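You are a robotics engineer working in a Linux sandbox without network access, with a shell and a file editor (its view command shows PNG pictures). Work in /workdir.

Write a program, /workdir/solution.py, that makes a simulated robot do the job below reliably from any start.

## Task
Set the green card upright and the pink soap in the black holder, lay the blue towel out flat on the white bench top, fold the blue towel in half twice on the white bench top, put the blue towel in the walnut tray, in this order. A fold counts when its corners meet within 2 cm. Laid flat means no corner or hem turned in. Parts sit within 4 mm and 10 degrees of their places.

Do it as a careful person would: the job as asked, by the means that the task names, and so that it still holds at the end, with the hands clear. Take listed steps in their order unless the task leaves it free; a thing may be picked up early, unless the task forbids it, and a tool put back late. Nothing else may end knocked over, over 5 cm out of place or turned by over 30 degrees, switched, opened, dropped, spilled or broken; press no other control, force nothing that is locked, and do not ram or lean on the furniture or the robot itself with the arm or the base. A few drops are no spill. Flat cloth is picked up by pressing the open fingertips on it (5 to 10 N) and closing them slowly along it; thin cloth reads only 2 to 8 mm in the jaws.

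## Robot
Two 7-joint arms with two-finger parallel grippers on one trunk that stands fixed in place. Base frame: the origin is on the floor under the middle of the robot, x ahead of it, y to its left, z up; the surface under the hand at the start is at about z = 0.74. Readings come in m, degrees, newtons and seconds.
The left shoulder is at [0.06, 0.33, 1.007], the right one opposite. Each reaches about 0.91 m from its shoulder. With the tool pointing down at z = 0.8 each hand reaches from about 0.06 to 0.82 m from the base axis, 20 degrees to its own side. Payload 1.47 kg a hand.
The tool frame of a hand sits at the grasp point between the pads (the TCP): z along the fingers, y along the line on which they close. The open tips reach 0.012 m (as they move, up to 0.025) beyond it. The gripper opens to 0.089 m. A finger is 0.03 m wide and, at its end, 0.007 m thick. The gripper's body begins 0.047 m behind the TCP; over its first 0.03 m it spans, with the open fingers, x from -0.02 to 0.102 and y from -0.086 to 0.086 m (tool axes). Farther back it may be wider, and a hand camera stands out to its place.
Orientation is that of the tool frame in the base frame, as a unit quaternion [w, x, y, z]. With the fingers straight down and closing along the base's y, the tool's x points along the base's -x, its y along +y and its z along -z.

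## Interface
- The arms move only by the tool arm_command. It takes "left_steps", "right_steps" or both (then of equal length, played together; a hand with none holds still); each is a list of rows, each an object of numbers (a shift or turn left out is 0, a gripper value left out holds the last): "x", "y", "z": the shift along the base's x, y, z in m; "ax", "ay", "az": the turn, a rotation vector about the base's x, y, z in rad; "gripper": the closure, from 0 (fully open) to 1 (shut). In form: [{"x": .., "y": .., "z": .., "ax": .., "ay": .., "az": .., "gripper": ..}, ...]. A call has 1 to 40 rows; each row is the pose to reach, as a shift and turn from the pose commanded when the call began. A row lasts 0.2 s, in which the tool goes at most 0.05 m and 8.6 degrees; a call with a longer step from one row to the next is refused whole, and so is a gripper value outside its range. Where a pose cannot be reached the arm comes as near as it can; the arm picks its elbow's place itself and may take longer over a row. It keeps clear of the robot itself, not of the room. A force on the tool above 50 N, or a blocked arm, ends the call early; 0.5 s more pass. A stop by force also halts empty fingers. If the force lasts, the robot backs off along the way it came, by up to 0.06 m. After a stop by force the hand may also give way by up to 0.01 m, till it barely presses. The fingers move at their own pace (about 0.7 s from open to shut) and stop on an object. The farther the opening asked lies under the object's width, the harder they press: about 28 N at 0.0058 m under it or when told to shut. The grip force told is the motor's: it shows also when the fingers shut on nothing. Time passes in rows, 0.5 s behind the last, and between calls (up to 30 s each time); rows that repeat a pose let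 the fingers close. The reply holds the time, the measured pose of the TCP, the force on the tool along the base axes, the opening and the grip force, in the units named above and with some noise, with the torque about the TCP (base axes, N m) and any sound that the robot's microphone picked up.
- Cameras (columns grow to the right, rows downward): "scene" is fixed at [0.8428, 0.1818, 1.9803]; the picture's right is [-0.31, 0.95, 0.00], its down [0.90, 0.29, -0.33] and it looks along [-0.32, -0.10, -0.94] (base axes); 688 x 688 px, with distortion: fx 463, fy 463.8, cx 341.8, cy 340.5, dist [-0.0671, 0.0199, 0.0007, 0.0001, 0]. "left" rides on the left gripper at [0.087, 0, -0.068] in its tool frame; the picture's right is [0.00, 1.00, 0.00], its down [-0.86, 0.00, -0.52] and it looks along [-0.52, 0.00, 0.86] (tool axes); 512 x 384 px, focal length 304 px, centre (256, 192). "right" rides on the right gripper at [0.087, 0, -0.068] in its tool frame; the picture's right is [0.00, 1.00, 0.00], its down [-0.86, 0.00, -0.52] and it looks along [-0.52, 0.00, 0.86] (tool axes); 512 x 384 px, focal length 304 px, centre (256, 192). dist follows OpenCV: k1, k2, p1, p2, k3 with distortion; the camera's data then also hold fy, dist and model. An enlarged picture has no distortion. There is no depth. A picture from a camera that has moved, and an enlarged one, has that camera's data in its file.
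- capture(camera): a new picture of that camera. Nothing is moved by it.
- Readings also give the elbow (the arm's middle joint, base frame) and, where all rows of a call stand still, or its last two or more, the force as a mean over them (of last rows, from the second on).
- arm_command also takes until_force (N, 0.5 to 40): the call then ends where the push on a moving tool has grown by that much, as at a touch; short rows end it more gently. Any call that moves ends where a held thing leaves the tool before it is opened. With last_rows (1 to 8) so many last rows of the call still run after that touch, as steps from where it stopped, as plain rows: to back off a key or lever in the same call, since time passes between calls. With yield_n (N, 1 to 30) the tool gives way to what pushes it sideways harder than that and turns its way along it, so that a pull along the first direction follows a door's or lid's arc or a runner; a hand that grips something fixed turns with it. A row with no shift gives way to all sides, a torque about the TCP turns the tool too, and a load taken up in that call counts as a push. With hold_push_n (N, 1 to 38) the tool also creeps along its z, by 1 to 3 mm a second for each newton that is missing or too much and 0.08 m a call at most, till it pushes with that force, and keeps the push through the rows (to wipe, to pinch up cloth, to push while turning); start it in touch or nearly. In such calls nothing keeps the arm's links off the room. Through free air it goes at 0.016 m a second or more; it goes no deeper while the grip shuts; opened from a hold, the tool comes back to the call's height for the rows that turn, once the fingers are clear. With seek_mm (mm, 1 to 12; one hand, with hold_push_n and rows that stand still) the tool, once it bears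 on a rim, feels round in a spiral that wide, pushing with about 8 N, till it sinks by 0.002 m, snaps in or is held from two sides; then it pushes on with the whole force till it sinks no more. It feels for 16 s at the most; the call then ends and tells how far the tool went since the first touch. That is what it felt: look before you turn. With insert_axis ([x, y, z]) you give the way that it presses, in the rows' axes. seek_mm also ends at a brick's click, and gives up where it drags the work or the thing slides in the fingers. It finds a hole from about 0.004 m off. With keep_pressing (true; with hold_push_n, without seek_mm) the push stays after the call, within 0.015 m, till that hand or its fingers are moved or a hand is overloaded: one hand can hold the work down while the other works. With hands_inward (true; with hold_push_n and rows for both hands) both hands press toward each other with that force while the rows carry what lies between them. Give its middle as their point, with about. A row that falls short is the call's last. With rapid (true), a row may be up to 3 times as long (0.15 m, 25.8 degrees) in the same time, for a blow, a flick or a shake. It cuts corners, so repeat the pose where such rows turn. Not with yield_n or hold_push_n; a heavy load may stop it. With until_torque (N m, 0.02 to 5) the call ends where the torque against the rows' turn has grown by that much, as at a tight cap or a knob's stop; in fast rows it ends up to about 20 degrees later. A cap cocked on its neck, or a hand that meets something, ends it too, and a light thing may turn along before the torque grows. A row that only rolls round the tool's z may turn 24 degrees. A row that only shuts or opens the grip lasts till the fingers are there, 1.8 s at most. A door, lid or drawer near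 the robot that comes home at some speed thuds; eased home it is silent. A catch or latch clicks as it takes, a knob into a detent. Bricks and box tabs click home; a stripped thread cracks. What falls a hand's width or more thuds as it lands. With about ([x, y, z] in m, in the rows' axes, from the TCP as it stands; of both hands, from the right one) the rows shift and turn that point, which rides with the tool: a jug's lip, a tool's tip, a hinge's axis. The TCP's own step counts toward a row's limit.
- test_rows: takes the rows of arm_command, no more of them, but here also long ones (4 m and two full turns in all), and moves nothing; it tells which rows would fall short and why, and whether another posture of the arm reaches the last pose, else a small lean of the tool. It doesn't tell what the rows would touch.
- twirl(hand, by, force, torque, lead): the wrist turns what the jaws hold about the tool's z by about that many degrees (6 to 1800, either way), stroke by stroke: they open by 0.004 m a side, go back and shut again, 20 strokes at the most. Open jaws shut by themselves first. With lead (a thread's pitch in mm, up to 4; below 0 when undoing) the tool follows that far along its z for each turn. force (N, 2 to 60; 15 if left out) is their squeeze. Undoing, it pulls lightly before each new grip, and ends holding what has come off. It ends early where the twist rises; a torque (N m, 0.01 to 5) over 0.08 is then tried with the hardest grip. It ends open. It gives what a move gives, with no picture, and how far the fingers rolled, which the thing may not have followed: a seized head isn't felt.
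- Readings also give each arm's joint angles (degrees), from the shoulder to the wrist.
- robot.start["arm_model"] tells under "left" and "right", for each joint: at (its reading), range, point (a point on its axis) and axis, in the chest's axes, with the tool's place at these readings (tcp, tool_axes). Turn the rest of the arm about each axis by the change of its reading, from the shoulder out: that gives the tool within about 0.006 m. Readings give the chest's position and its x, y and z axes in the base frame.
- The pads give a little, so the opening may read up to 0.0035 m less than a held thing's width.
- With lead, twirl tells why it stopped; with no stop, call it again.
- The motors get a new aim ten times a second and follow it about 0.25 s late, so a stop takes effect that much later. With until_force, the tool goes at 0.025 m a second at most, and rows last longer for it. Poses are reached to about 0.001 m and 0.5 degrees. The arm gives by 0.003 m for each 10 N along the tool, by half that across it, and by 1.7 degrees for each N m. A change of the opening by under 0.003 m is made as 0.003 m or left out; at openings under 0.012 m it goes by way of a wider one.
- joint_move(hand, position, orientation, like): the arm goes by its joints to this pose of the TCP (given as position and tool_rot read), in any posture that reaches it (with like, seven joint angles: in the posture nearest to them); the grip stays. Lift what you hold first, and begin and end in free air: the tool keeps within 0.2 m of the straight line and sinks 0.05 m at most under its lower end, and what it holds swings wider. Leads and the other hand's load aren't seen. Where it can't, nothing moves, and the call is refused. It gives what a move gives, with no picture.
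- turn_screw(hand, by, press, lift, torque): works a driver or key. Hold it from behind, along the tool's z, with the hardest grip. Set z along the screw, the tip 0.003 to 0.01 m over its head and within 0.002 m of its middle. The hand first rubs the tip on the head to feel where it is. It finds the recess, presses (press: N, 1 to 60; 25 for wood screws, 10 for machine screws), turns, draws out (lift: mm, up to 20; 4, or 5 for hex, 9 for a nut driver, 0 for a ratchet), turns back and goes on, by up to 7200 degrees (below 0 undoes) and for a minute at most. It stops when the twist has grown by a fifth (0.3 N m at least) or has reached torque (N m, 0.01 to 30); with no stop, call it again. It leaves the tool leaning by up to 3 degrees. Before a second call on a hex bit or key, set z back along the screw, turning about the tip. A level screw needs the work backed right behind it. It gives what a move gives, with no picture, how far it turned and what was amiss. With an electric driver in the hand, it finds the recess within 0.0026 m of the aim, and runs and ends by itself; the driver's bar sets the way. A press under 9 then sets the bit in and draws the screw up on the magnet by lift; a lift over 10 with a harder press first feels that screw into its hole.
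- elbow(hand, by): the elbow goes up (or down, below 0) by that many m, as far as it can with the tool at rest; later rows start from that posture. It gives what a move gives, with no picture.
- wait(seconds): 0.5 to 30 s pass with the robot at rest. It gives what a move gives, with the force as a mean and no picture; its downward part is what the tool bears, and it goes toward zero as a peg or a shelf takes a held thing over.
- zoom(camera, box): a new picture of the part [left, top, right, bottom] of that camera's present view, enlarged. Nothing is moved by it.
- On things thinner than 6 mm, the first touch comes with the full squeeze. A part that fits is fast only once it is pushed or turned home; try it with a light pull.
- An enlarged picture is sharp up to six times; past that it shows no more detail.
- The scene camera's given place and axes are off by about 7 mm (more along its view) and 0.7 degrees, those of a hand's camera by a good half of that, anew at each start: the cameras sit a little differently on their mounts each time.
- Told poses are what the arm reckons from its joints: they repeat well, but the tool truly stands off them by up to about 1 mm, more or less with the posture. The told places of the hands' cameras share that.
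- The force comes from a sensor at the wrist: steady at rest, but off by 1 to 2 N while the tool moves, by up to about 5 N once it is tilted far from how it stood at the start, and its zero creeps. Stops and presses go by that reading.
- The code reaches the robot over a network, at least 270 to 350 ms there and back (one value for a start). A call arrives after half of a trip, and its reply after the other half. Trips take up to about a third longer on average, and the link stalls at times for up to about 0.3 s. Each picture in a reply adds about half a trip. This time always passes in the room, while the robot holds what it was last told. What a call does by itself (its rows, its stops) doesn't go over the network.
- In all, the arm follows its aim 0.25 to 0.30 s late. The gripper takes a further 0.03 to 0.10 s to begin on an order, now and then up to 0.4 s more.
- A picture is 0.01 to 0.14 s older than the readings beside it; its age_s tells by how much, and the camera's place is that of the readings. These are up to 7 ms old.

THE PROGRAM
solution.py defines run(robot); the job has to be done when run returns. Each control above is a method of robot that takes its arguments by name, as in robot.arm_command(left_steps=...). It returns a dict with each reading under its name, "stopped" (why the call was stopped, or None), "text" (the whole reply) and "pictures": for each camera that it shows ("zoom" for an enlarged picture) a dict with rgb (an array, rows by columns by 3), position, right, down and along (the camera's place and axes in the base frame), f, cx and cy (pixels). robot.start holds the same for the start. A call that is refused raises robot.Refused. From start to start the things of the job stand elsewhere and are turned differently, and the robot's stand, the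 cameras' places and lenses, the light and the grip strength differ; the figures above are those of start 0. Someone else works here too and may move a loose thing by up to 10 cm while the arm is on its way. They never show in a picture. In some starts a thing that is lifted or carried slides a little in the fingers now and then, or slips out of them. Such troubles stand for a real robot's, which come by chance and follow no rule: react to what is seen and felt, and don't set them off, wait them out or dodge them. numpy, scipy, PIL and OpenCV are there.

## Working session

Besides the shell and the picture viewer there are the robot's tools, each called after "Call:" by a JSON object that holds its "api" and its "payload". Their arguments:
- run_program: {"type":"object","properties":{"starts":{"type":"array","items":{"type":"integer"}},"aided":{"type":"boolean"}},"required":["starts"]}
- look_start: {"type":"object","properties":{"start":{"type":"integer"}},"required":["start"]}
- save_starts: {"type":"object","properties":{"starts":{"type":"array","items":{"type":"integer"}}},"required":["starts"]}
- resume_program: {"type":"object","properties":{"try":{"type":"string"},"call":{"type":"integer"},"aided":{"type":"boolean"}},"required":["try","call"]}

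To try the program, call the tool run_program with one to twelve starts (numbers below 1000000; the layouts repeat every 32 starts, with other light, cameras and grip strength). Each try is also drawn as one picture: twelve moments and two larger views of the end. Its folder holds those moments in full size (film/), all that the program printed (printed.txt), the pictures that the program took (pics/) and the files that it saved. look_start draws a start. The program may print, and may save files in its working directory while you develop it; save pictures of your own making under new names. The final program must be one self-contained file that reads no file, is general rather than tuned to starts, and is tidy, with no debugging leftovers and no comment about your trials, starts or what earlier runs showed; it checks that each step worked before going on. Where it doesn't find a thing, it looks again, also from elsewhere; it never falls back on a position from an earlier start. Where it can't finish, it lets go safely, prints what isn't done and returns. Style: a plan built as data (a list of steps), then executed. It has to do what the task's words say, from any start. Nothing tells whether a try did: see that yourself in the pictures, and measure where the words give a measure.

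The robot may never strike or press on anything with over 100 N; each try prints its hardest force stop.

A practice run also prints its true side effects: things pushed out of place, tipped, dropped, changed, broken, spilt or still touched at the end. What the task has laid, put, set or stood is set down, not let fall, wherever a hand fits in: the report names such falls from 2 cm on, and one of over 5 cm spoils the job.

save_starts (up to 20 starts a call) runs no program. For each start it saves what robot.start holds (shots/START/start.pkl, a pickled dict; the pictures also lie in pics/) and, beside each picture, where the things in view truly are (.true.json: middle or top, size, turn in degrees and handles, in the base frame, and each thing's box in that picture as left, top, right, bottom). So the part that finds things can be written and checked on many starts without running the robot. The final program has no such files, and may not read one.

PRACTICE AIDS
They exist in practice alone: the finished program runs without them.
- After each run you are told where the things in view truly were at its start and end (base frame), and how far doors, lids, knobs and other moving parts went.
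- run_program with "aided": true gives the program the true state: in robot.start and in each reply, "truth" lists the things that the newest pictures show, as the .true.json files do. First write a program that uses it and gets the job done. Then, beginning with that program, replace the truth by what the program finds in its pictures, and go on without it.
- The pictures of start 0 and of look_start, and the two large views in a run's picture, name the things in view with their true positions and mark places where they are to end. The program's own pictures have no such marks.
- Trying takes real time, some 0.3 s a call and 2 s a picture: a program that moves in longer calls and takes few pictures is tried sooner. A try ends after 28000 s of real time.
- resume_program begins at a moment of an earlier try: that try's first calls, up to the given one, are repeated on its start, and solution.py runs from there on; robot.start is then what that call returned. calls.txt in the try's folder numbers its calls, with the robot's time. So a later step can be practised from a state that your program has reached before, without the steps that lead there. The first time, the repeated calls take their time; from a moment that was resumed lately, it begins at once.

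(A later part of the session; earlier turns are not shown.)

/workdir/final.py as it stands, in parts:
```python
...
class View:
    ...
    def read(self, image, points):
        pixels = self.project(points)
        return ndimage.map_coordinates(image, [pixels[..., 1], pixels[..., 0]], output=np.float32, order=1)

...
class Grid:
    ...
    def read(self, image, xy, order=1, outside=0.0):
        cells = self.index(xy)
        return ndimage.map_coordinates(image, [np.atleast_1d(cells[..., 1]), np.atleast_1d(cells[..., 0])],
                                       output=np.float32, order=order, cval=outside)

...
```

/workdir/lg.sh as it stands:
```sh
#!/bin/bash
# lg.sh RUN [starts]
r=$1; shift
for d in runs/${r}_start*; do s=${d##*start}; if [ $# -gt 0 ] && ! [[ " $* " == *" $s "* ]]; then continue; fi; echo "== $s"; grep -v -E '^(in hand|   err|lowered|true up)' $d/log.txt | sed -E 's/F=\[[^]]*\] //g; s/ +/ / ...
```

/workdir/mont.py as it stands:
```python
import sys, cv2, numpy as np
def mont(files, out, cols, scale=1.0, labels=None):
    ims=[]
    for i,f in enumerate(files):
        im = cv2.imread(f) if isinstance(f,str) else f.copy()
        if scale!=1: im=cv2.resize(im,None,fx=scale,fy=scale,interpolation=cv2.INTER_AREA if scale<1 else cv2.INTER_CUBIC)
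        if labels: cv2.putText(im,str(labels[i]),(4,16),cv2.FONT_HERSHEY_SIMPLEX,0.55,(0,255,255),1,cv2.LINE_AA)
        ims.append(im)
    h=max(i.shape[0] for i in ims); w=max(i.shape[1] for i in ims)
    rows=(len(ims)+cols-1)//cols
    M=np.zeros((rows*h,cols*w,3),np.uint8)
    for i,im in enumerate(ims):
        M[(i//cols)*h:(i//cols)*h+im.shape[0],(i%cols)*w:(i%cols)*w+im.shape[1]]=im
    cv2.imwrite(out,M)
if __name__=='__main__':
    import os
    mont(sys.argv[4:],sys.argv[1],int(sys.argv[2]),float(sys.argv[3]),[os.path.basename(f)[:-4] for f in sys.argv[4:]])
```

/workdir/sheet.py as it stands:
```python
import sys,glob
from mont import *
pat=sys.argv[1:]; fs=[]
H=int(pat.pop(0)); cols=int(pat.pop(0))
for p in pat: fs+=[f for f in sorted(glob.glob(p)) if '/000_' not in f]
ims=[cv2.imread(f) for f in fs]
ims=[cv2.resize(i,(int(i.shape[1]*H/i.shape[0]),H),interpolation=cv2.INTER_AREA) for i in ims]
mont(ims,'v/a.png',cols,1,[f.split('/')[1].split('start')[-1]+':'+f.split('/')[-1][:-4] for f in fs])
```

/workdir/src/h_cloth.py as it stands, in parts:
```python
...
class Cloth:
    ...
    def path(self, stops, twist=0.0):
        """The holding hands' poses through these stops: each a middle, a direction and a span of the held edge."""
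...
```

Call:
{"api": "run_program", "payload": {"starts": [35,57,52,34], "aided": true}}

```text
start 35: the program ran to its end; ended at 307 s after 101 calls; force stops 0; side effects: none; picture: runs/109_start35/film.png
truly, at the start (base frame, m): black holder middle [0.313, 0.413, 0.755], turned -81.0 degrees; green card middle [0.54, 0.301, 0.783], turned -61.0 degrees; pink soap middle [0.235, 0.146, 0.749], turned -107.0 degrees; blue towel middle [0.361, 0.008, 0.759], its own corners [[0.292, -0.026, 0.743], [0.427, -0.08, 0.743], [0.383, 0.181, 0.744], [0.25, -0.053, 0.768]], 30% lying open; white bench top top [0.529, 0.0, 0.74], turned -90.0 degrees; tray top [0.512, -0.349, 0.745], turned -76.0 degrees; cream card middle [0.577, 0.321, 0.783], turned -61.0 degrees; red card middle [0.613, 0.341, 0.783], turned -61.0 degrees; oak card rack middle [0.577, 0.321, 0.751], turned -61.0 degrees; walnut tray middle [0.512, -0.349, 0.752], turned -76.0 degrees
truly, at the end (base frame, m): black holder middle [0.313, 0.413, 0.755], turned -81.0 degrees; green card middle [0.54, 0.301, 0.783], turned -61.0 degrees; pink soap middle [0.235, 0.146, 0.749], turned -107.0 degrees; blue towel middle [0.502, -0.017, 0.76], its own corners [[0.403, 0.023, 0.754], [0.61, -0.024, 0.759], [0.454, 0.024, 0.743], [0.655, -0.085, 0.743]], 30% lying open; white bench top top [0.529, 0.0, 0.74], turned -90.0 degrees; tray top [0.512, -0.349, 0.745], turned -76.0 degrees; cream card middle [0.577, 0.321, 0.783], turned -61.0 degrees; oak card rack middle [0.577, 0.321, 0.751], turned -61.0 degrees; red card middle [0.613, 0.341, 0.783], turned -61.0 degrees; walnut tray middle [0.512, -0.349, 0.752], turned -76.0 degrees

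start 57: the program ran to its end; ended at 297 s after 104 calls; force stops 0; side effects: none; picture: runs/109_start57/film.png
truly, at the start (base frame, m): black holder middle [0.454, 0.364, 0.755], turned 7.0 degrees; green card middle [0.608, 0.286, 0.783], turned -75.0 degrees; pink soap middle [0.418, 0.2, 0.749], turned -164.0 degrees; blue towel middle [0.457, 0.03, 0.761], its own corners [[0.387, 0.034, 0.743], [0.47, -0.077, 0.743], [0.591, 0.126, 0.743], [0.344, 0.035, 0.766]], 28% lying open; white bench top top [0.629, 0.0, 0.74], turned -90.0 degrees; tray top [0.563, -0.332, 0.745], turned -75.0 degrees; cream card middle [0.648, 0.297, 0.783], turned -75.0 degrees; oak card rack middle [0.649, 0.297, 0.751], turned -75.0 degrees; red card middle [0.689, 0.309, 0.783], turned -75.0 degrees; walnut tray middle [0.563, -0.332, 0.752], turned -75.0 degrees
truly, at the end (base frame, m): black holder middle [0.454, 0.364, 0.755], turned 7.0 degrees; pink soap middle [0.389, 0.263, 0.749], turned -179.0 degrees; blue towel middle [0.522, 0.034, 0.76], its own corners [[0.445, 0.165, 0.743], [0.629, 0.034, 0.743], [0.44, 0.061, 0.781], [0.569, 0.019, 0.787]], 27% lying open; white bench top top [0.629, 0.0, 0.74], turned -90.0 degrees; tray top [0.563, -0.332, 0.745], turned -75.0 degrees; cream card middle [0.648, 0.297, 0.783], turned -75.0 degrees; oak card rack middle [0.649, 0.297, 0.751], turned -75.0 degrees; red card middle [0.689, 0.309, 0.783], turned -75.0 degrees; walnut tray middle [0.563, -0.332, 0.752], turned -75.0 degrees

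start 52: the program ran to its end; ended at 308 s after 104 calls; force stops 0; side effects: none; picture: runs/109_start52/film.png
truly, at the start (base frame, m): black holder middle [0.561, 0.403, 0.755], turned -7.0 degrees; green card middle [0.711, 0.18, 0.783], turned -61.0 degrees; pink soap middle [0.618, 0.18, 0.749], turned 106.0 degrees; blue towel middle [0.609, -0.021, 0.759], its own corners [[0.548, -0.031, 0.743], [0.651, -0.124, 0.743], [0.712, 0.13, 0.744], [0.472, 0.008, 0.743]], 34% lying open; white bench top top [0.729, -0.1, 0.74], turned -90.0 degrees; tray top [0.643, -0.368, 0.745], turned -74.0 degrees
truly, at the end (base frame, m): black holder middle [0.561, 0.403, 0.755], turned -7.0 degrees; green card middle [0.711, 0.18, 0.783], turned -61.0 degrees; pink soap middle [0.618, 0.181, 0.749], turned 106.0 degrees; blue towel middle [0.673, -0.124, 0.758], its own corners [[0.824, -0.174, 0.752], [0.692, -0.084, 0.743], [0.706, -0.049, 0.754], [0.581, -0.166, 0.745]], 26% lying open; tray top [0.643, -0.368, 0.745], turned -74.0 degrees; cream card middle [0.747, 0.201, 0.783], turned -61.0 degrees; oak card rack middle [0.747, 0.201, 0.751], turned -61.0 degrees; red card middle [0.784, 0.221, 0.783], turned -61.0 degrees; walnut tray middle [0.643, -0.368, 0.752], turned -74.0 degrees

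start 34: the program ran to its end; ended at 321 s after 104 calls; force stops 0; side effects: none; picture: runs/109_start34/film.png
truly, at the start (base frame, m): black holder middle [0.267, 0.375, 0.755], turned 178.0 degrees; green card middle [0.566, 0.242, 0.783], turned -87.0 degrees; pink soap middle [0.379, 0.397, 0.749], turned -124.0 degrees; blue towel middle [0.366, 0.051, 0.763], its own corners [[0.279, -0.007, 0.743], [0.441, -0.019, 0.743], [0.366, 0.184, 0.743], [0.297, -0.022, 0.766]], 27% lying open; white bench top top [0.529, 0.0, 0.74], turned -90.0 degrees; tray top [0.427, -0.377, 0.745], turned -92.0 degrees; cream card middle [0.608, 0.244, 0.783], turned -87.0 degrees; red card middle [0.65, 0.246, 0.783], turned -87.0 degrees; oak card rack middle [0.608, 0.244, 0.751], turned -87.0 degrees
truly, at the end (base frame, m): black holder middle [0.267, 0.375, 0.755], turned 178.0 degrees; green card middle [0.566, 0.242, 0.783], turned -87.0 degrees; pink soap middle [0.379, 0.397, 0.749], turned -124.0 degrees; blue towel middle [0.483, -0.08, 0.765], its own corners [[0.435, -0.139, 0.79], [0.495, -0.096, 0.817], [0.52, -0.036, 0.743], [0.479, -0.048, 0.77]], 18% lying open; white bench top top [0.529, 0.0, 0.74], turned -90.0 degrees; tray top [0.427, -0.377, 0.745], turned -92.0 degrees; cream card middle [0.608, 0.244, 0.783], turned -87.0 degrees; red card middle [0.65, 0.246, 0.783], turned -87.0 degrees; oak card rack middle [0.608, 0.244, 0.751], turned -87.0 degrees; walnut tray middle [0.427, -0.377, 0.752], turned -92.0 degrees
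```

```bash
cd /workdir; W=200 ./lg.sh 109 | grep -E "==|TRAIL|GRIP|TROUBLE|pinched"; python3 sheet.py 240 8 'runs/109_start3*/o_*.png'; cp v/a.png v/b.png;  python3 sheet.py 240 8 'runs/109_start5*/o_*.png'
```

```text
== 34
[40.0 rt43] pinched lean [0] l: p=[0.299 0.52 0.999] o=0.04 r: p=[0.39 0.17 0.743] o=0.0072
GRIP right 2 off [-4. 24. -0.] opening 0.0067
 TRAIL 23 style0 hem -39 r #2 open 0.37 q3 11 D r0.15 z 3 in 13 - | B r0.33 z 3 in 9 dbt 3.8 | C r0.43 z 5 in 4 dbt 0.2
 TRAIL 27 style1 hem 51 r #2 open 0.45 q3 18 D r0.15 z 3 in 25 - | B r0.36 z 3 in 32 - | C r0.43 z 4 in 2 dbt 0.1
 TRAIL 30 style0 hem 141 r #2 open 0.39 q3 24 D r0.18 z14 in 38 - | B r0.36 z17 in 10 - | C r0.38 z 4 in 5 - 
 TRAIL 33 style1 hem-139 r #2 open 0.40 q3 31 D r0.17 z23 in 61 - | B r0.37 z15 in 2 - | C r0.40 z 4 in 7 dbt 3.0
 TRAIL 37 style0 hem 6 r #2 open 0.42 q3 9 D r0.17 z 3 in 40 - | B r0.29 z 3 in 72 - | C r0.45 z 6 in 2 dbt 4.2
[122.0 rt269] pinched lean [0] l: p=[0.416 0.079 0.746] o=0.0089 r: p=[ 0.706 -0.227 0.78 ] o=0.0053
GRIP left 0 off [-4. 1. -3.] opening 0.0076
 TRAIL 50 style1 hem 115 l #0 open 0.38 q3 -4 D r0.12 z 3 in 25 - | B r0.31 z 3 in 54 - | C r0.45 z 3 in 2 dbt 0.4
 TRAIL 53 style0 hem-155 l #0 open 0.35 q3 -5 D r0.07 z 3 in 3 - | B r0.30 z 3 in 26 - | C r0.38 z 4 in 6 dbt 3.5
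 TRAIL 57 style1 hem -65 l #0 open 0.43 q3 0 D r0.22 z11 in 4 dbt11.2 | B r0.39 z 8 in 17 - | C r0.42 z 3 in 6 dbt 3.6
 TRAIL 60 style0 hem 15 l #0 open 0.35 q3 2 D r0.23 z 4 in 6 dbt 4.5 | B r0.30 z 3 in 52 - | C r0.37 z 5 in 6 - 
 TRAIL 64 style1 hem 160 l #0 open 0.48 q3 6 D r0.05 z 3 in 43 - | B r0.31 z37 in 54 - | C r0.36 z 3 in 2 - 
[208.2 rt500] pinched lean [0] l: p=[0.415 0.335 0.77 ] o=0.0029 r: p=[0.369 0.033 0.751] o=0.0103
GRIP right 3 off [51. -3. 7.] opening 0.0084
 TRAIL 78 style0 hem -39 r #2 open 0.41 q3 -0 D r0.06 z45 in 11 - | B r0.39 z 3 in 1 dbt 3.5 | C r0.22 z 3 in 48 - 
 TRAIL 82 style1 hem 51 r #3 open 0.42 q3 6 D r0.14 z17 in 9 dbt 3.1 | B r0.29 z 6 in 8 dbt 3.1 | C r0.34 z 9 in 3 dbt 1.7
 TRAIL 85 style0 hem 141 r #3 open 0.30 q3 10 D r0.10 z 3 in 43 - | B r0.32 z47 in 13 - | C r0.31 z 5 in 4 - 
 TRAIL 88 style1 hem-139 r #2 open 0.44 q3 18 D r0.06 z41 in 28 - | B r0.41 z 3 in 1 dbt 3.2 | C r0.31 z 3 in 4 dbt 0.2
 TRAIL 92 style0 hem 6 r #3 open 0.30 q3 0 D r0.10 z 4 in 12 - | B r0.14 z 3 in 50 - | C r0.35 z10 in 8 dbt 3.4
[300.5 rt759] pinched lean [0] l: p=[0.485 0.019 0.747] o=0.0032 r: p=[ 0.706 -0.225 0.781] o=0.0065
== 35
[41.7 rt51] pinched lean [0] l: p=[0.3 0.52 1. ] o=0.0396 r: p=[0.388 0.155 0.743] o=0.0077
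GRIP right 2 off [ 9. 16. 5.] opening 0.0068
 TRAIL 22 style0 hem -37 r #2 open 0.51 q3 20 D r0.17 z 3 in 51 - | B r0.32 z 3 in 8 dbt 6.3 | C r0.50 z 3 in 5 dbt 1.6
 TRAIL 26 style1 hem 53 r #2 open 0.51 q3 28 D r0.24 z 3 in 8 dbt 0.7 | B r0.40 z 3 in 9 dbt 0.1 | C r0.44 z 8 in 3 dbt 3.0
 TRAIL 29 style0 hem 143 r #2 open 0.40 q3 36 D r0.22 z 6 in 1 dbt 1.4 | B r0.39 z18 in 5 - | C r0.40 z 7 in 4 dbt 3.1
 TRAIL 32 style1 hem-137 r #2 open 0.47 q3 45 D r0.09 z 3 in 22 - | B r0.33 z 3 in 24 - | C r0.39 z 3 in 23 - 
 TRAIL 36 style0 hem 8 r #2 open 0.53 q3 19 D r0.14 z 3 in 84 - | B r0.26 z 9 in 7 - | C r0.50 z 7 in 5 dbt 5.3
[116.7 rt251] pinched lean [0] l: p=[0.345 0.091 0.746] o=0.006 r: p=[ 0.71 -0.206 0.781] o=0.0065
GRIP left 0 off [ 6. 14. 8.] opening 0.0053
 TRAIL 49 style1 hem 160 l #0 open 0.44 q3 31 D r0.24 z11 in 1 dbt 0.8 | B r0.34 z 7 in 3 dbt 4.6 | C r0.43 z 3 in 1 dbt 0.3
 TRAIL 52 style0 hem-110 l #0 open 0.41 q3 19 D r0.13 z 4 in 61 - | B r0.36 z 3 in 1 dbt 0.3 | C r0.43 z 3 in 1 dbt 5.1
 TRAIL 56 style1 hem -20 l #0 open 0.41 q3 12 D r0.21 z 2 in 39 - | B r0.34 z 3 in 2 dbt 4.1 | C r0.49 z 5 in 1 dbt 0.2
 TRAIL 59 style0 hem 60 l #0 open 0.33 q3 5 D r0.24 z29 in 28 - | B r0.28 z 3 in 29 - | C r0.42 z 6 in 2 dbt 3.3
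 TRAIL 63 style1 hem-155 l #0 open 0.48 q3 23 D r0.21 z 3 in 32 - | B r0.35 z 3 in 1 dbt 0.0 | C r0.40 z24 in 1 dbt 2.9
[206.3 rt494] pinched lean [0] l: p=[0.711 0.237 0.771] o=0.0041 r: p=[ 0.584 -0.056 0.743] o=0.0077
GRIP right 3 off [ 15. -11. 2.] opening 0.0065
 TRAIL 75 style0 hem -37 r #3 open 0.40 q3 25 D r0.15 z 3 in 74 - | B r0.36 z 3 in 4 dbt 3.8 | C r0.40 z 3 in 3 - 
 TRAIL 79 style1 hem 53 r #3 open 0.47 q3 34 D r0.16 z 3 in 45 - | B r0.28 z 3 in 35 - | C r0.46 z 3 in 7 dbt 0.0
 TRAIL 82 style0 hem 143 r #3 open 0.50 q3 42 D r0.13 z 3 in 17 - | B r0.25 z 3 in 74 - | C r0.41 z 3 in 2 dbt 0.7
 TRAIL 85 style1 hem-137 r #3 open 0.44 q3 51 D r0.19 z12 in 64 - | B r0.39 z 3 in 8 dbt 0.2 | C r0.37 z 3 in 34 - 
 TRAIL 89 style0 hem 8 r #3 open 0.41 q3 24 D r0.21 z30 in 52 - | B r0.27 z 4 in 20 - | C r0.43 z11 in 7 dbt 0.3
[287.8 rt699] pinched lean [0] l: p=[0.544 0.16 0.746] o=0.0083 r: p=[ 0.711 -0.207 0.78 ] o=0.006
== 52
[37.1 rt47] pinched lean [0] l: p=[0.3 0.52 1. ] o=0.0405 r: p=[ 0.539 -0.049 0.747] o=0.0099
GRIP right 0 off [-1. 14. -2.] opening 0.0092
 TRAIL 23 style0 hem -45 r #0 open 0.42 q3 6 D r0.17 z17 in 83 - | B r0.28 z 3 in 15 dbt 3.9 | C r0.39 z 3 in 15 dbt 0.1
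 TRAIL 27 style1 hem 45 r #0 open 0.41 q3 14 D r0.25 z35 in 10 - | B r0.22 z 3 in 11 - | C r0.37 z 3 in 16 dbt 0.1
 TRAIL 30 style0 hem 135 r #0 open 0.39 q3 21 D r0.18 z 3 in 12 - | B r0.30 z 3 in 14 dbt 0.0 | C r0.35 z 8 in 16 dbt 1.4
 TRAIL 33 style1 hem-145 r #0 open 0.36 q3 31 D r0.18 z 8 in 43 - | B r0.31 z 9 in 5 - | C r0.37 z 6 in 16 dbt 0.1
 TRAIL 37 style0 hem -0 r #0 open 0.39 q3 8 D r0.22 z12 in 78 - | B r0.25 z 3 in 10 - | C r0.40 z 3 in 15 dbt 0.2
[114.6 rt283] pinched lean [0] l: p=[0.642 0.08 0.743] o=0.0054 r: p=[ 0.841 -0.236 0.781] o=0.0075
GRIP left 2 off [-0. 19. 0.] opening 0.0044
 TRAIL 50 style1 hem 104 l #2 open 0.43 q3 85 D r0.24 z 3 in 9 dbt 0.0 | B r0.32 z 3 in 50 - | C r0.39 z 3 in 16 - 
 TRAIL 54 style0 hem-166 l #2 open 0.38 q3 80 D r0.23 z30 in 17 - | B r0.22 z 3 in 13 dbt 4.2 | C r0.44 z 3 in 5 dbt 0.3
 TRAIL 58 style1 hem -76 l #2 open 0.51 q3 99 D r0.26 z 4 in 2 dbt 0.1 | B r0.31 z 3 in 37 - | C r0.48 z 3 in 7 dbt 0.1
 TRAIL 61 style0 hem 4 l #2 open 0.41 q3 93 D r0.17 z 2 in 65 - | B r0.33 z 4 in 2 - | C r0.47 z11 in 11 dbt 5.0
 TRAIL 65 style1 hem 149 l #2 open 0.42 q3 107 D r0.23 z10 in 51 - | B r0.30 z 6 in 6 dbt 6.2 | C r0.37 z 3 in 42 - 
[200.2 rt532] pinched lean [0] l: p=[0.455 0.329 0.771] o=0.0044 r: p=[ 0.568 -0.04 0.747] o=0.0088
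GRIP right 0 off [ 10. -36. -34.] opening 0.0075
 TRAIL 78 style0 hem -45 r #0 open 0.37 q3 20 D r0.10 z 3 in 8 - | B r0.35 z 3 in 4 - | C r0.40 z27 in 17 dbt 0.5
 TRAIL 82 style1 hem 45 r #0 open 0.48 q3 30 D r0.11 z 3 in 7 - | B r0.41 z 3 in 15 dbt 0.1 | C r0.42 z38 in 15 dbt 3.1
 TRAIL 85 style0 hem 135 r #0 open 0.33 q3 39 D r0.13 z10 in 7 - | B r0.37 z25 in 18 dbt 8.2 | C r0.36 z 3 in 16 dbt 6.1
 TRAIL 88 style1 hem-145 r #0 open 0.46 q3 48 D r0.11 z20 in 12 - | B r0.34 z 3 in 14 dbt 0.2 | C r0.37 z 3 in 15 dbt 5.2
 TRAIL 92 style0 hem -0 r #0 open 0.42 q3 23 D r0.11 z 5 in 34 - | B r0.37 z 3 in 0 - | C r0.46 z 3 in 15 dbt 0.2
[288.4 rt793] pinched lean [0] l: p=[0.548 0.079 0.743] o=0.0071 r: p=[ 0.84 -0.236 0.781] o=0.0051
== 57
[34.6 rt39] pinched lean [0] l: p=[0.299 0.52 1. ] o=0.0402 r: p=[0.581 0.101 0.746] o=0.0062
GRIP right 2 off [23. 14. -2.] opening 0.0059
 TRAIL 22 style0 hem -37 r #2 open 0.42 q3 14 D r0.19 z 3 in 21 - | B r0.33 z 3 in 63 - | C r0.46 z 5 in 7 dbt 0.0
 TRAIL 26 style1 hem 53 r #2 open 0.43 q3 26 D r0.23 z 3 in 17 - | B r0.33 z16 in 37 - | C r0.37 z 3 in 26 - 
 TRAIL 29 style0 hem 143 r #2 open 0.35 q3 32 D r0.19 z31 in 38 - | B r0.36 z24 in 9 - | C r0.41 z 3 in 6 - 
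 TRAIL 32 style1 hem-137 r #2 open 0.44 q3 42 D r0.18 z 3 in 11 - | B r0.37 z11 in 19 - | C r0.44 z 3 in 2 - 
 TRAIL 36 style0 hem 8 r #2 open 0.42 q3 17 D r0.18 z 3 in 18 - | B r0.31 z 3 in 10 - | C r0.48 z 3 in 9 dbt 0.2
[107.0 rt238] pinched lean [0] l: p=[0.443 0.159 0.743] o=0.0059 r: p=[ 0.746 -0.176 0.779] o=0.0051
GRIP left 0 off [-4. 15. 1.] opening 0.0051
 TRAIL 49 style1 hem 87 l #0 open 0.46 q3 43 D r0.24 z 7 in 5 dbt 0.2 | B r0.32 z 3 in 37 - | C r0.40 z 3 in 13 dbt11.1
 TRAIL 53 style0 hem 177 l #0 open 0.54 q3 33 D r0.23 z 7 in 5 dbt 0.4 | B r0.23 z 3 in 19 - | C r0.44 z 5 in 17 dbt 0.1
 TRAIL 57 style1 hem -93 l #0 open 0.44 q3 31 D r0.25 z13 in 5 - | B r0.29 z 3 in 44 - | C r0.47 z 6 in 17 dbt 0.1
 TRAIL 60 style0 hem -13 l #0 open 0.40 q3 26 D r0.19 z 3 in 54 - | B r0.39 z26 in 9 dbt 5.9 | C r0.43 z 7 in 20 dbt 3.2
 TRAIL 64 style1 hem 132 l #0 open 0.46 q3 48 D r0.20 z 3 in 1 dbt 0.0 | B r0.36 z30 in 19 dbt 4.6 | C r0.45 z 3 in 20 - 
[193.8 rt486] pinched lean [0] l: p=[0.33 0.292 0.77 ] o=0.0051 r: p=[ 0.583 -0.04 0.743] o=0.0062
GRIP right 2 off [19. -0. 1.] opening 0.0047
 TRAIL 77 style0 hem -37 r #2 open 0.44 q3 17 D r0.24 z 3 in 11 - | B r0.32 z 3 in 2 - | C r0.48 z 9 in 10 - 
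 TRAIL 81 style1 hem 53 r #2 open 0.52 q3 26 D r0.25 z 3 in 11 dbt 5.2 | B r0.26 z 4 in 46 - | C r0.49 z 7 in 9 dbt 1.4
 TRAIL 84 style0 hem 143 r #2 open 0.47 q3 35 D r0.09 z 3 in 36 - | B r0.37 z 9 in 17 - | C r0.42 z 6 in 7 dbt 0.1
 TRAIL 87 style1 hem-137 r #2 open 0.46 q3 44 D r0.15 z 3 in 55 - | B r0.39 z 8 in 16 - | C r0.39 z 3 in 9 - 
 TRAIL 91 style0 hem 8 r #2 open 0.44 q3 20 D r0.24 z 3 in 1 dbt 0.0 | B r0.26 z 3 in 12 - | C r0.48 z 3 in 2 dbt 0.1
[278.6 rt726] pinched lean [0] l: p=[ 0.538 -0.107 0.743] o=0.0055 r: p=[ 0.746 -0.176 0.78 ] o=0.0043
```

View /workdir/v/b.png

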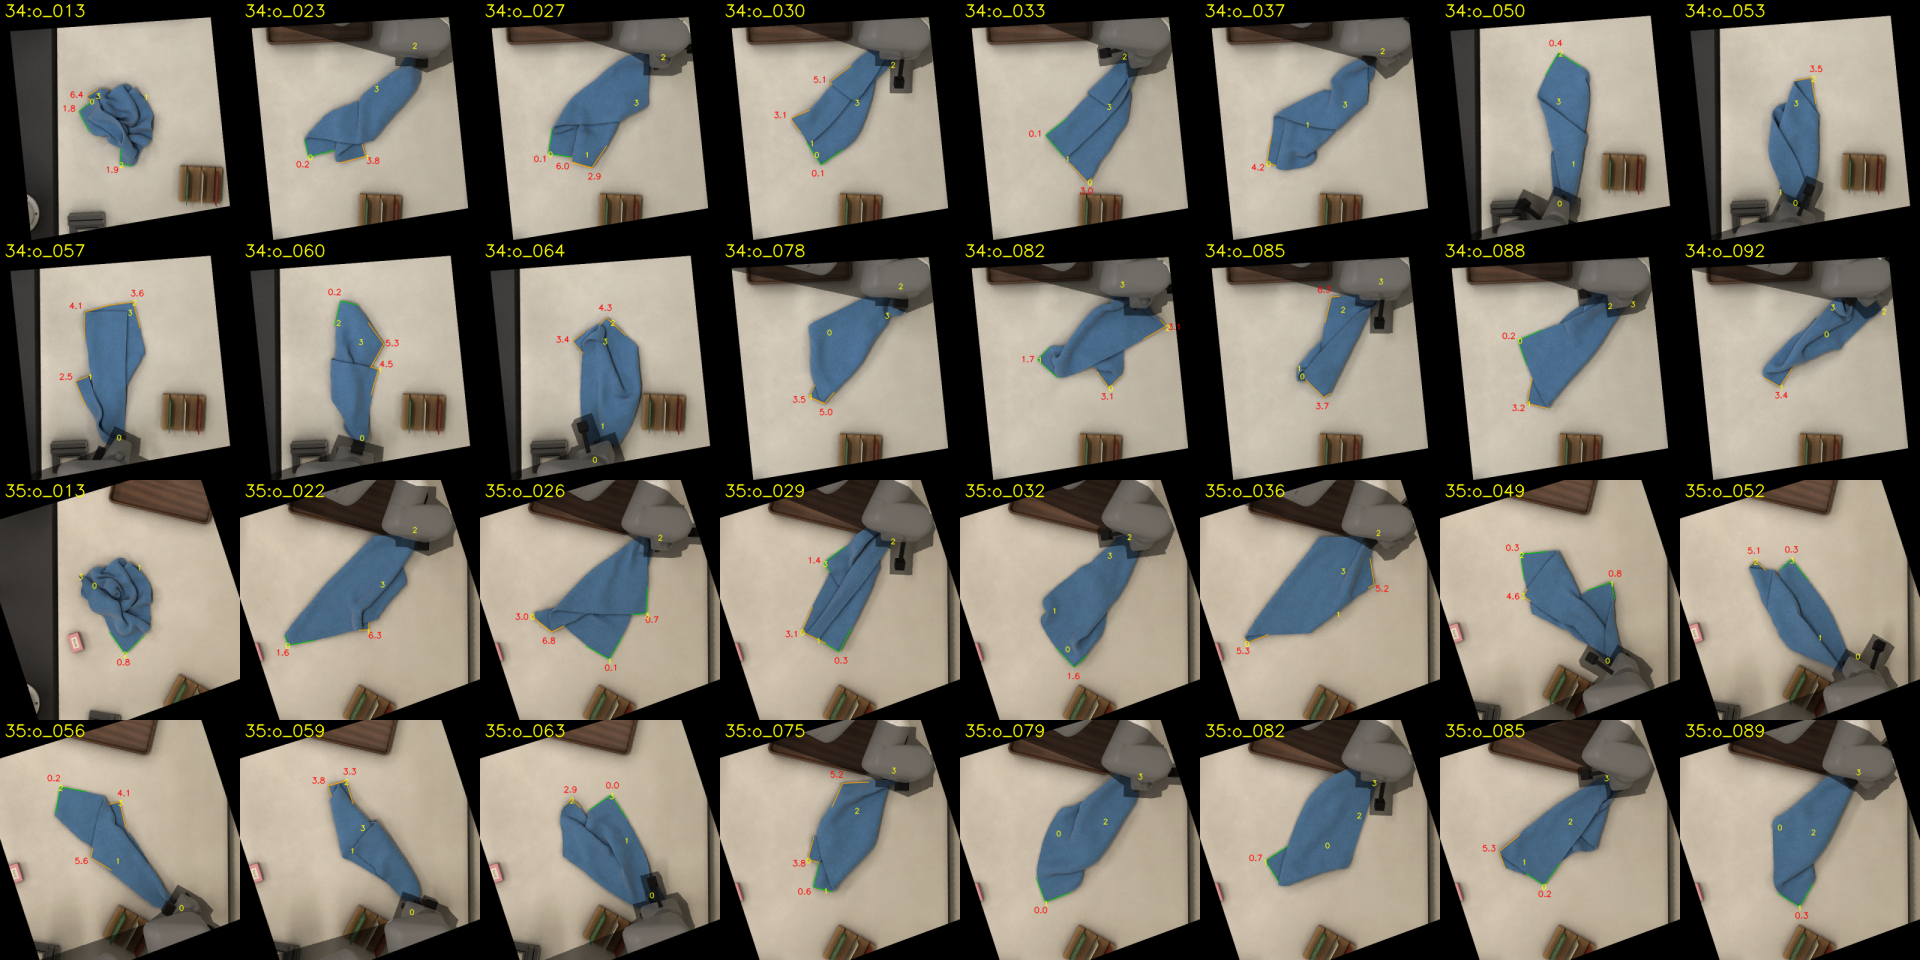

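View /workdir/v/a.png

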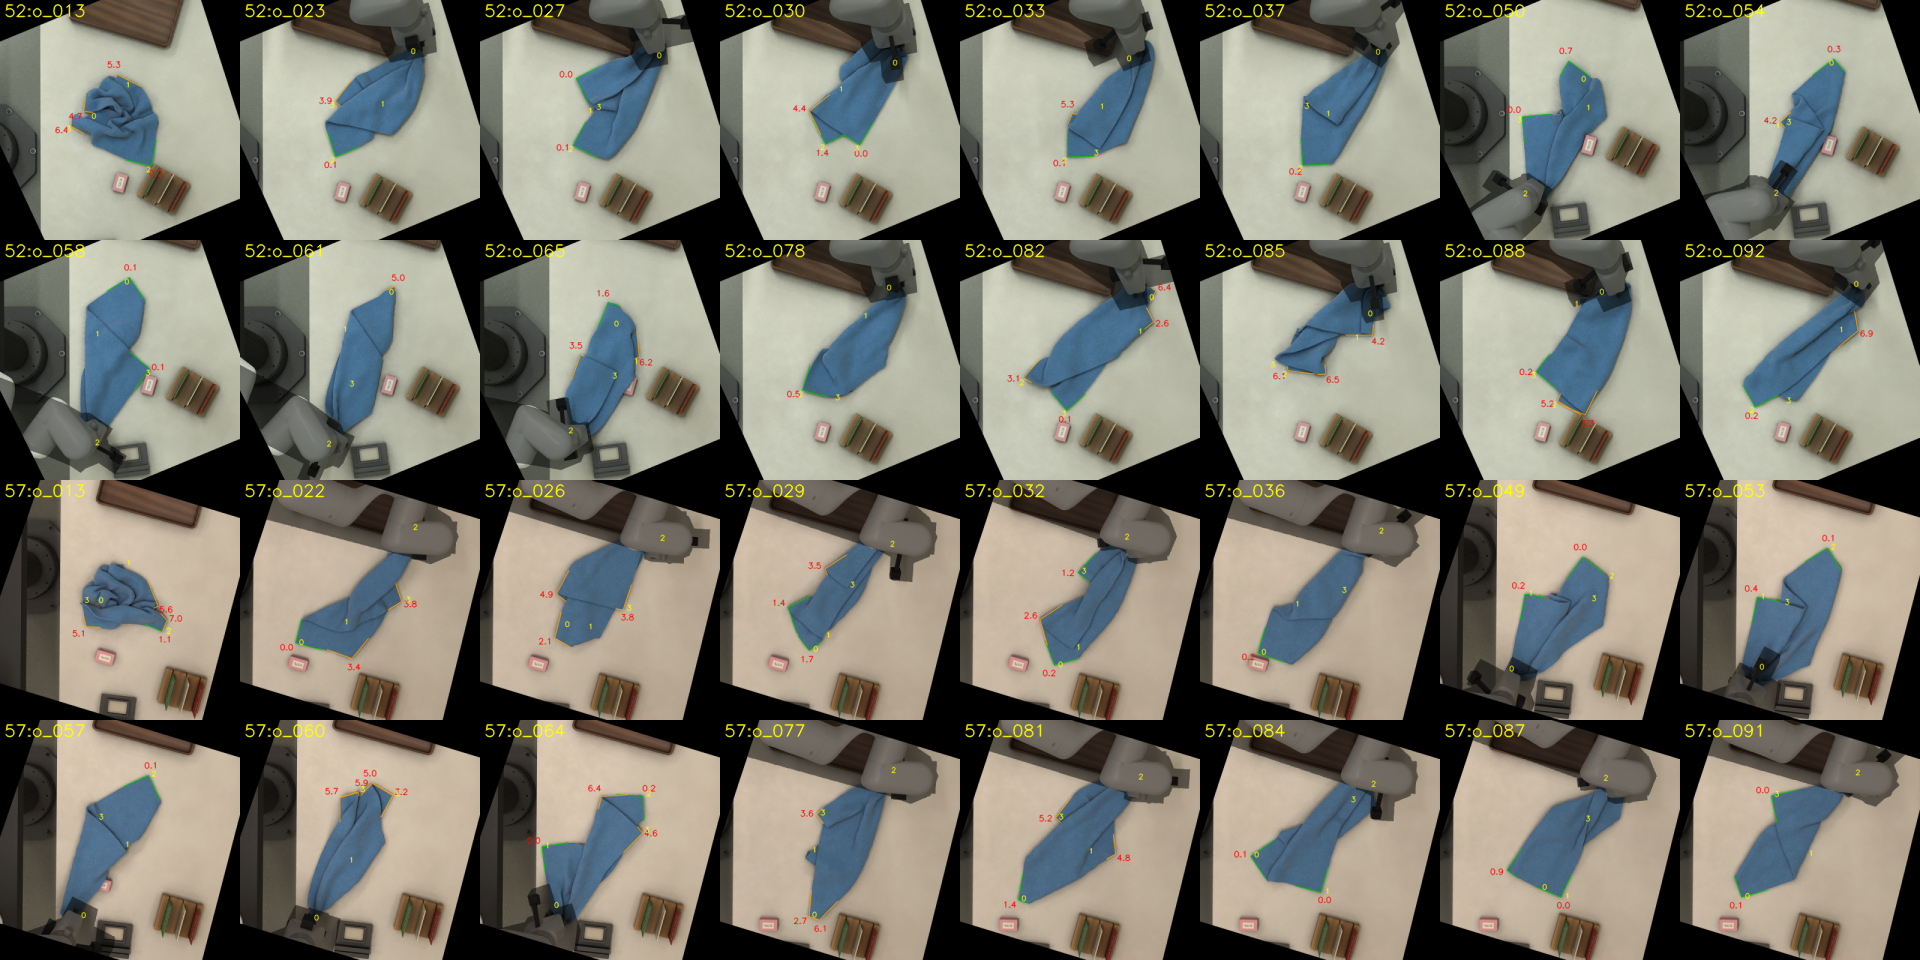

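```bash
cd /workdir && cat > t24.py <<'EOF'
exec(open('/workdir/dev.py').read())
import sys
def log(*a): pass
ims=[]
for s,n in [(34,30),(34,33),(35,59),(35,85),(35,89),(52,23),(52,33),(52,37),(52,54),(52,65),(57,29),(57,57)]:
    run=f'109_start{s}'; fs=sorted(glob.glob(f'runs/{run}/pics/*_zoom.json'))
    f=[x for x in fs if int(os.path.basename(x)[:3])<=n]
    print(s,n,len(fs),f[-1][-20:], os.path.exists(f[-1][:-5]+'.true.json'))
EOF
python3 t24.py; ls runs/109_start34/pics | head -30; head -c 1500 runs/109_start34/calls.txt
```

```text
34 30 22 4/pics/030_zoom.json False
34 33 22 4/pics/030_zoom.json False
35 59 22 5/pics/049_zoom.json False
35 85 22 5/pics/085_zoom.json False
35 89 22 5/pics/085_zoom.json False
52 23 22 2/pics/019_zoom.json False
52 33 22 2/pics/030_zoom.json False
52 37 22 2/pics/035_zoom.json False
52 54 22 2/pics/052_zoom.json False
52 65 22 2/pics/052_zoom.json False
57 29 22 7/pics/028_zoom.json False
57 57 22 7/pics/049_zoom.json False
000_left.json
000_left.png
000_right.json
000_right.png
000_scene.json
000_scene.png
004_scene.json
004_scene.png
005_zoom.json
005_zoom.png
006_zoom.json
006_zoom.png
008_left.json
008_left.png
012_right.json
012_right.png
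015_scene.json
015_scene.png
016_zoom.json
016_zoom.png
019_zoom.json
019_zoom.png
024_scene.json
024_scene.png
030_zoom.json
030_zoom.png
035_zoom.json
035_zoom.png
039_zoom.json
039_zoom.png
1 4.1 s joint_move
2 7.9 s joint_move
3 8.3 s capture
4 8.9 s zoom
5 9.7 s zoom
6 12.7 s arm_command
7 13.1 s capture
8 15.6 s arm_command
9 19.3 s arm_command
10 19.7 s capture
11 24.0 s arm_command
12 25.6 s capture
13 26.3 s zoom
14 33.5 s arm_command
15 33.8 s zoom
16 36.0 s arm_command
17 40.0 s arm_command
18 42.0 s arm_command
19 42.4 s capture
20 43.8 s arm_command
21 49.0 s arm_command
22 55.3 s arm_command
23 55.7 s zoom
24 58.3 s arm_command
25 67.3 s arm_command
26 68.5 s arm_command
27 69.0 s zoom
28 71.0 s arm_command
29 80.1 s arm_command
30 80.4 s zoom
31 82.3 s arm_command
32 91.2 s arm_command
33 91.6 s zoom
34 93.8 s arm_command
35 100.8 s arm_command
36 107.0 s arm_command
37 107.5 s zoom
38 113.2 s arm_command
39 115.8 s arm_command
40 116.2 s zoom
41 118.4 s arm_command
42 122.0 s arm_command
43 123.7 s arm_command
44 125.6 s arm_command
45 127.0 s arm_command
46 127.3 s capture
47 131.9 s arm_command
48 133.0 s arm_command
49 141.0 s arm_command
50 141.3 s zoom
51 144.0 s arm_command
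52 153.0 s arm_command
53 153.3 s zoom
54 155.2 s arm_command
55 164.1 s arm_command
56 165.3 s arm_command
57 165.7 s zoom
58 167.6 s arm_command
59 176.3 s arm_command
60 176.8 s zoom
61 178.7 s arm_command
62 185.6 s arm_command
63 192.8 s arm_command
64 193.2 s zoom
65 199.7 s arm_command
66 201.5 s arm_command
67 201.9 s zoom
68 204.0 s arm_command
69 208.2 s arm_command
70 210.8 s arm_command
71 212.5 s arm_command
72 213.8 s arm_command
73 214.3 s capture
74 219.7 s 
```

```bash
cd /workdir && ls runs/109_start52/pics/*zoom.png runs/109_start35/pics/*zoom.png runs/109_start57/pics/*zoom.png | tr '\n' ' '; python3 sheet.py 620 3 'runs/109_start34/pics/030_zoom.png' 'runs/109_start35/pics/085_zoom.png' 'runs/109_start52/pics/030_zoom.png' 'runs/109_start57/pics/049_zoom.png' 'runs/109_start35/pics/049_zoom.png' 'runs/109_start34/pics/085_zoom.png'
```

```text
runs/109_start35/pics/005_zoom.png runs/109_start35/pics/006_zoom.png runs/109_start35/pics/016_zoom.png runs/109_start35/pics/019_zoom.png runs/109_start35/pics/028_zoom.png runs/109_start35/pics/033_zoom.png runs/109_start35/pics/037_zoom.png runs/109_start35/pics/041_zoom.png runs/109_start35/pics/047_zoom.png runs/109_start35/pics/049_zoom.png runs/109_start35/pics/063_zoom.png runs/109_start35/pics/068_zoom.png runs/109_start35/pics/073_zoom.png runs/109_start35/pics/077_zoom.png runs/109_start35/pics/082_zoom.png runs/109_start35/pics/085_zoom.png runs/109_start35/pics/097_zoom.png runs/109_start35/pics/102_zoom.png runs/109_start35/pics/105_zoom.png runs/109_start35/pics/109_zoom.png runs/109_start35/pics/114_zoom.png runs/109_start35/pics/116_zoom.png runs/109_start52/pics/005_zoom.png runs/109_start52/pics/006_zoom.png runs/109_start52/pics/016_zoom.png runs/109_start52/pics/019_zoom.png runs/109_start52/pics/030_zoom.png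 runs/109_start52/pics/035_zoom.png runs/109_start52/pics/039_zoom.png runs/109_start52/pics/043_zoom.png runs/109_start52/pics/049_zoom.png runs/109_start52/pics/052_zoom.png runs/109_start52/pics/066_zoom.png runs/109_start52/pics/071_zoom.png runs/109_start52/pics/076_zoom.png runs/109_start52/pics/080_zoom.png runs/109_start52/pics/085_zoom.png runs/109_start52/pics/087_zoom.png runs/109_start52/pics/100_zoom.png runs/109_start52/pics/105_zoom.png runs/109_start52/pics/109_zoom.png runs/109_start52/pics/112_zoom.png runs/109_start52/pics/117_zoom.png runs/109_start52/pics/120_zoom.png runs/109_start57/pics/005_zoom.png runs/109_start57/pics/006_zoom.png runs/109_start57/pics/016_zoom.png runs/109_start57/pics/019_zoom.png runs/109_start57/pics/028_zoom.png runs/109_start57/pics/033_zoom.png runs/109_start57/pics/037_zoom.png runs/109_start57/pics/041_zoom.png runs/109_start57/pics/047_zoom.png runs/109_start57/pics/049_zoom.png runs/109_start57/pics/064_zoom.png runs/109_start57/pics/069_zoom.png runs/109_start57/pics/074_zoom.png runs/109_start57/pics/078_zoom.png runs/109_start57/pics/083_zoom.png runs/109_start57/pics/086_zoom.png runs/109_start57/pics/099_zoom.png runs/109_start57/pics/104_zoom.png runs/109_start57/pics/107_zoom.png runs/109_start57/pics/111_zoom.png runs/109_start57/pics/116_zoom.png runs/109_start57/pics/120_zoom.png 
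```

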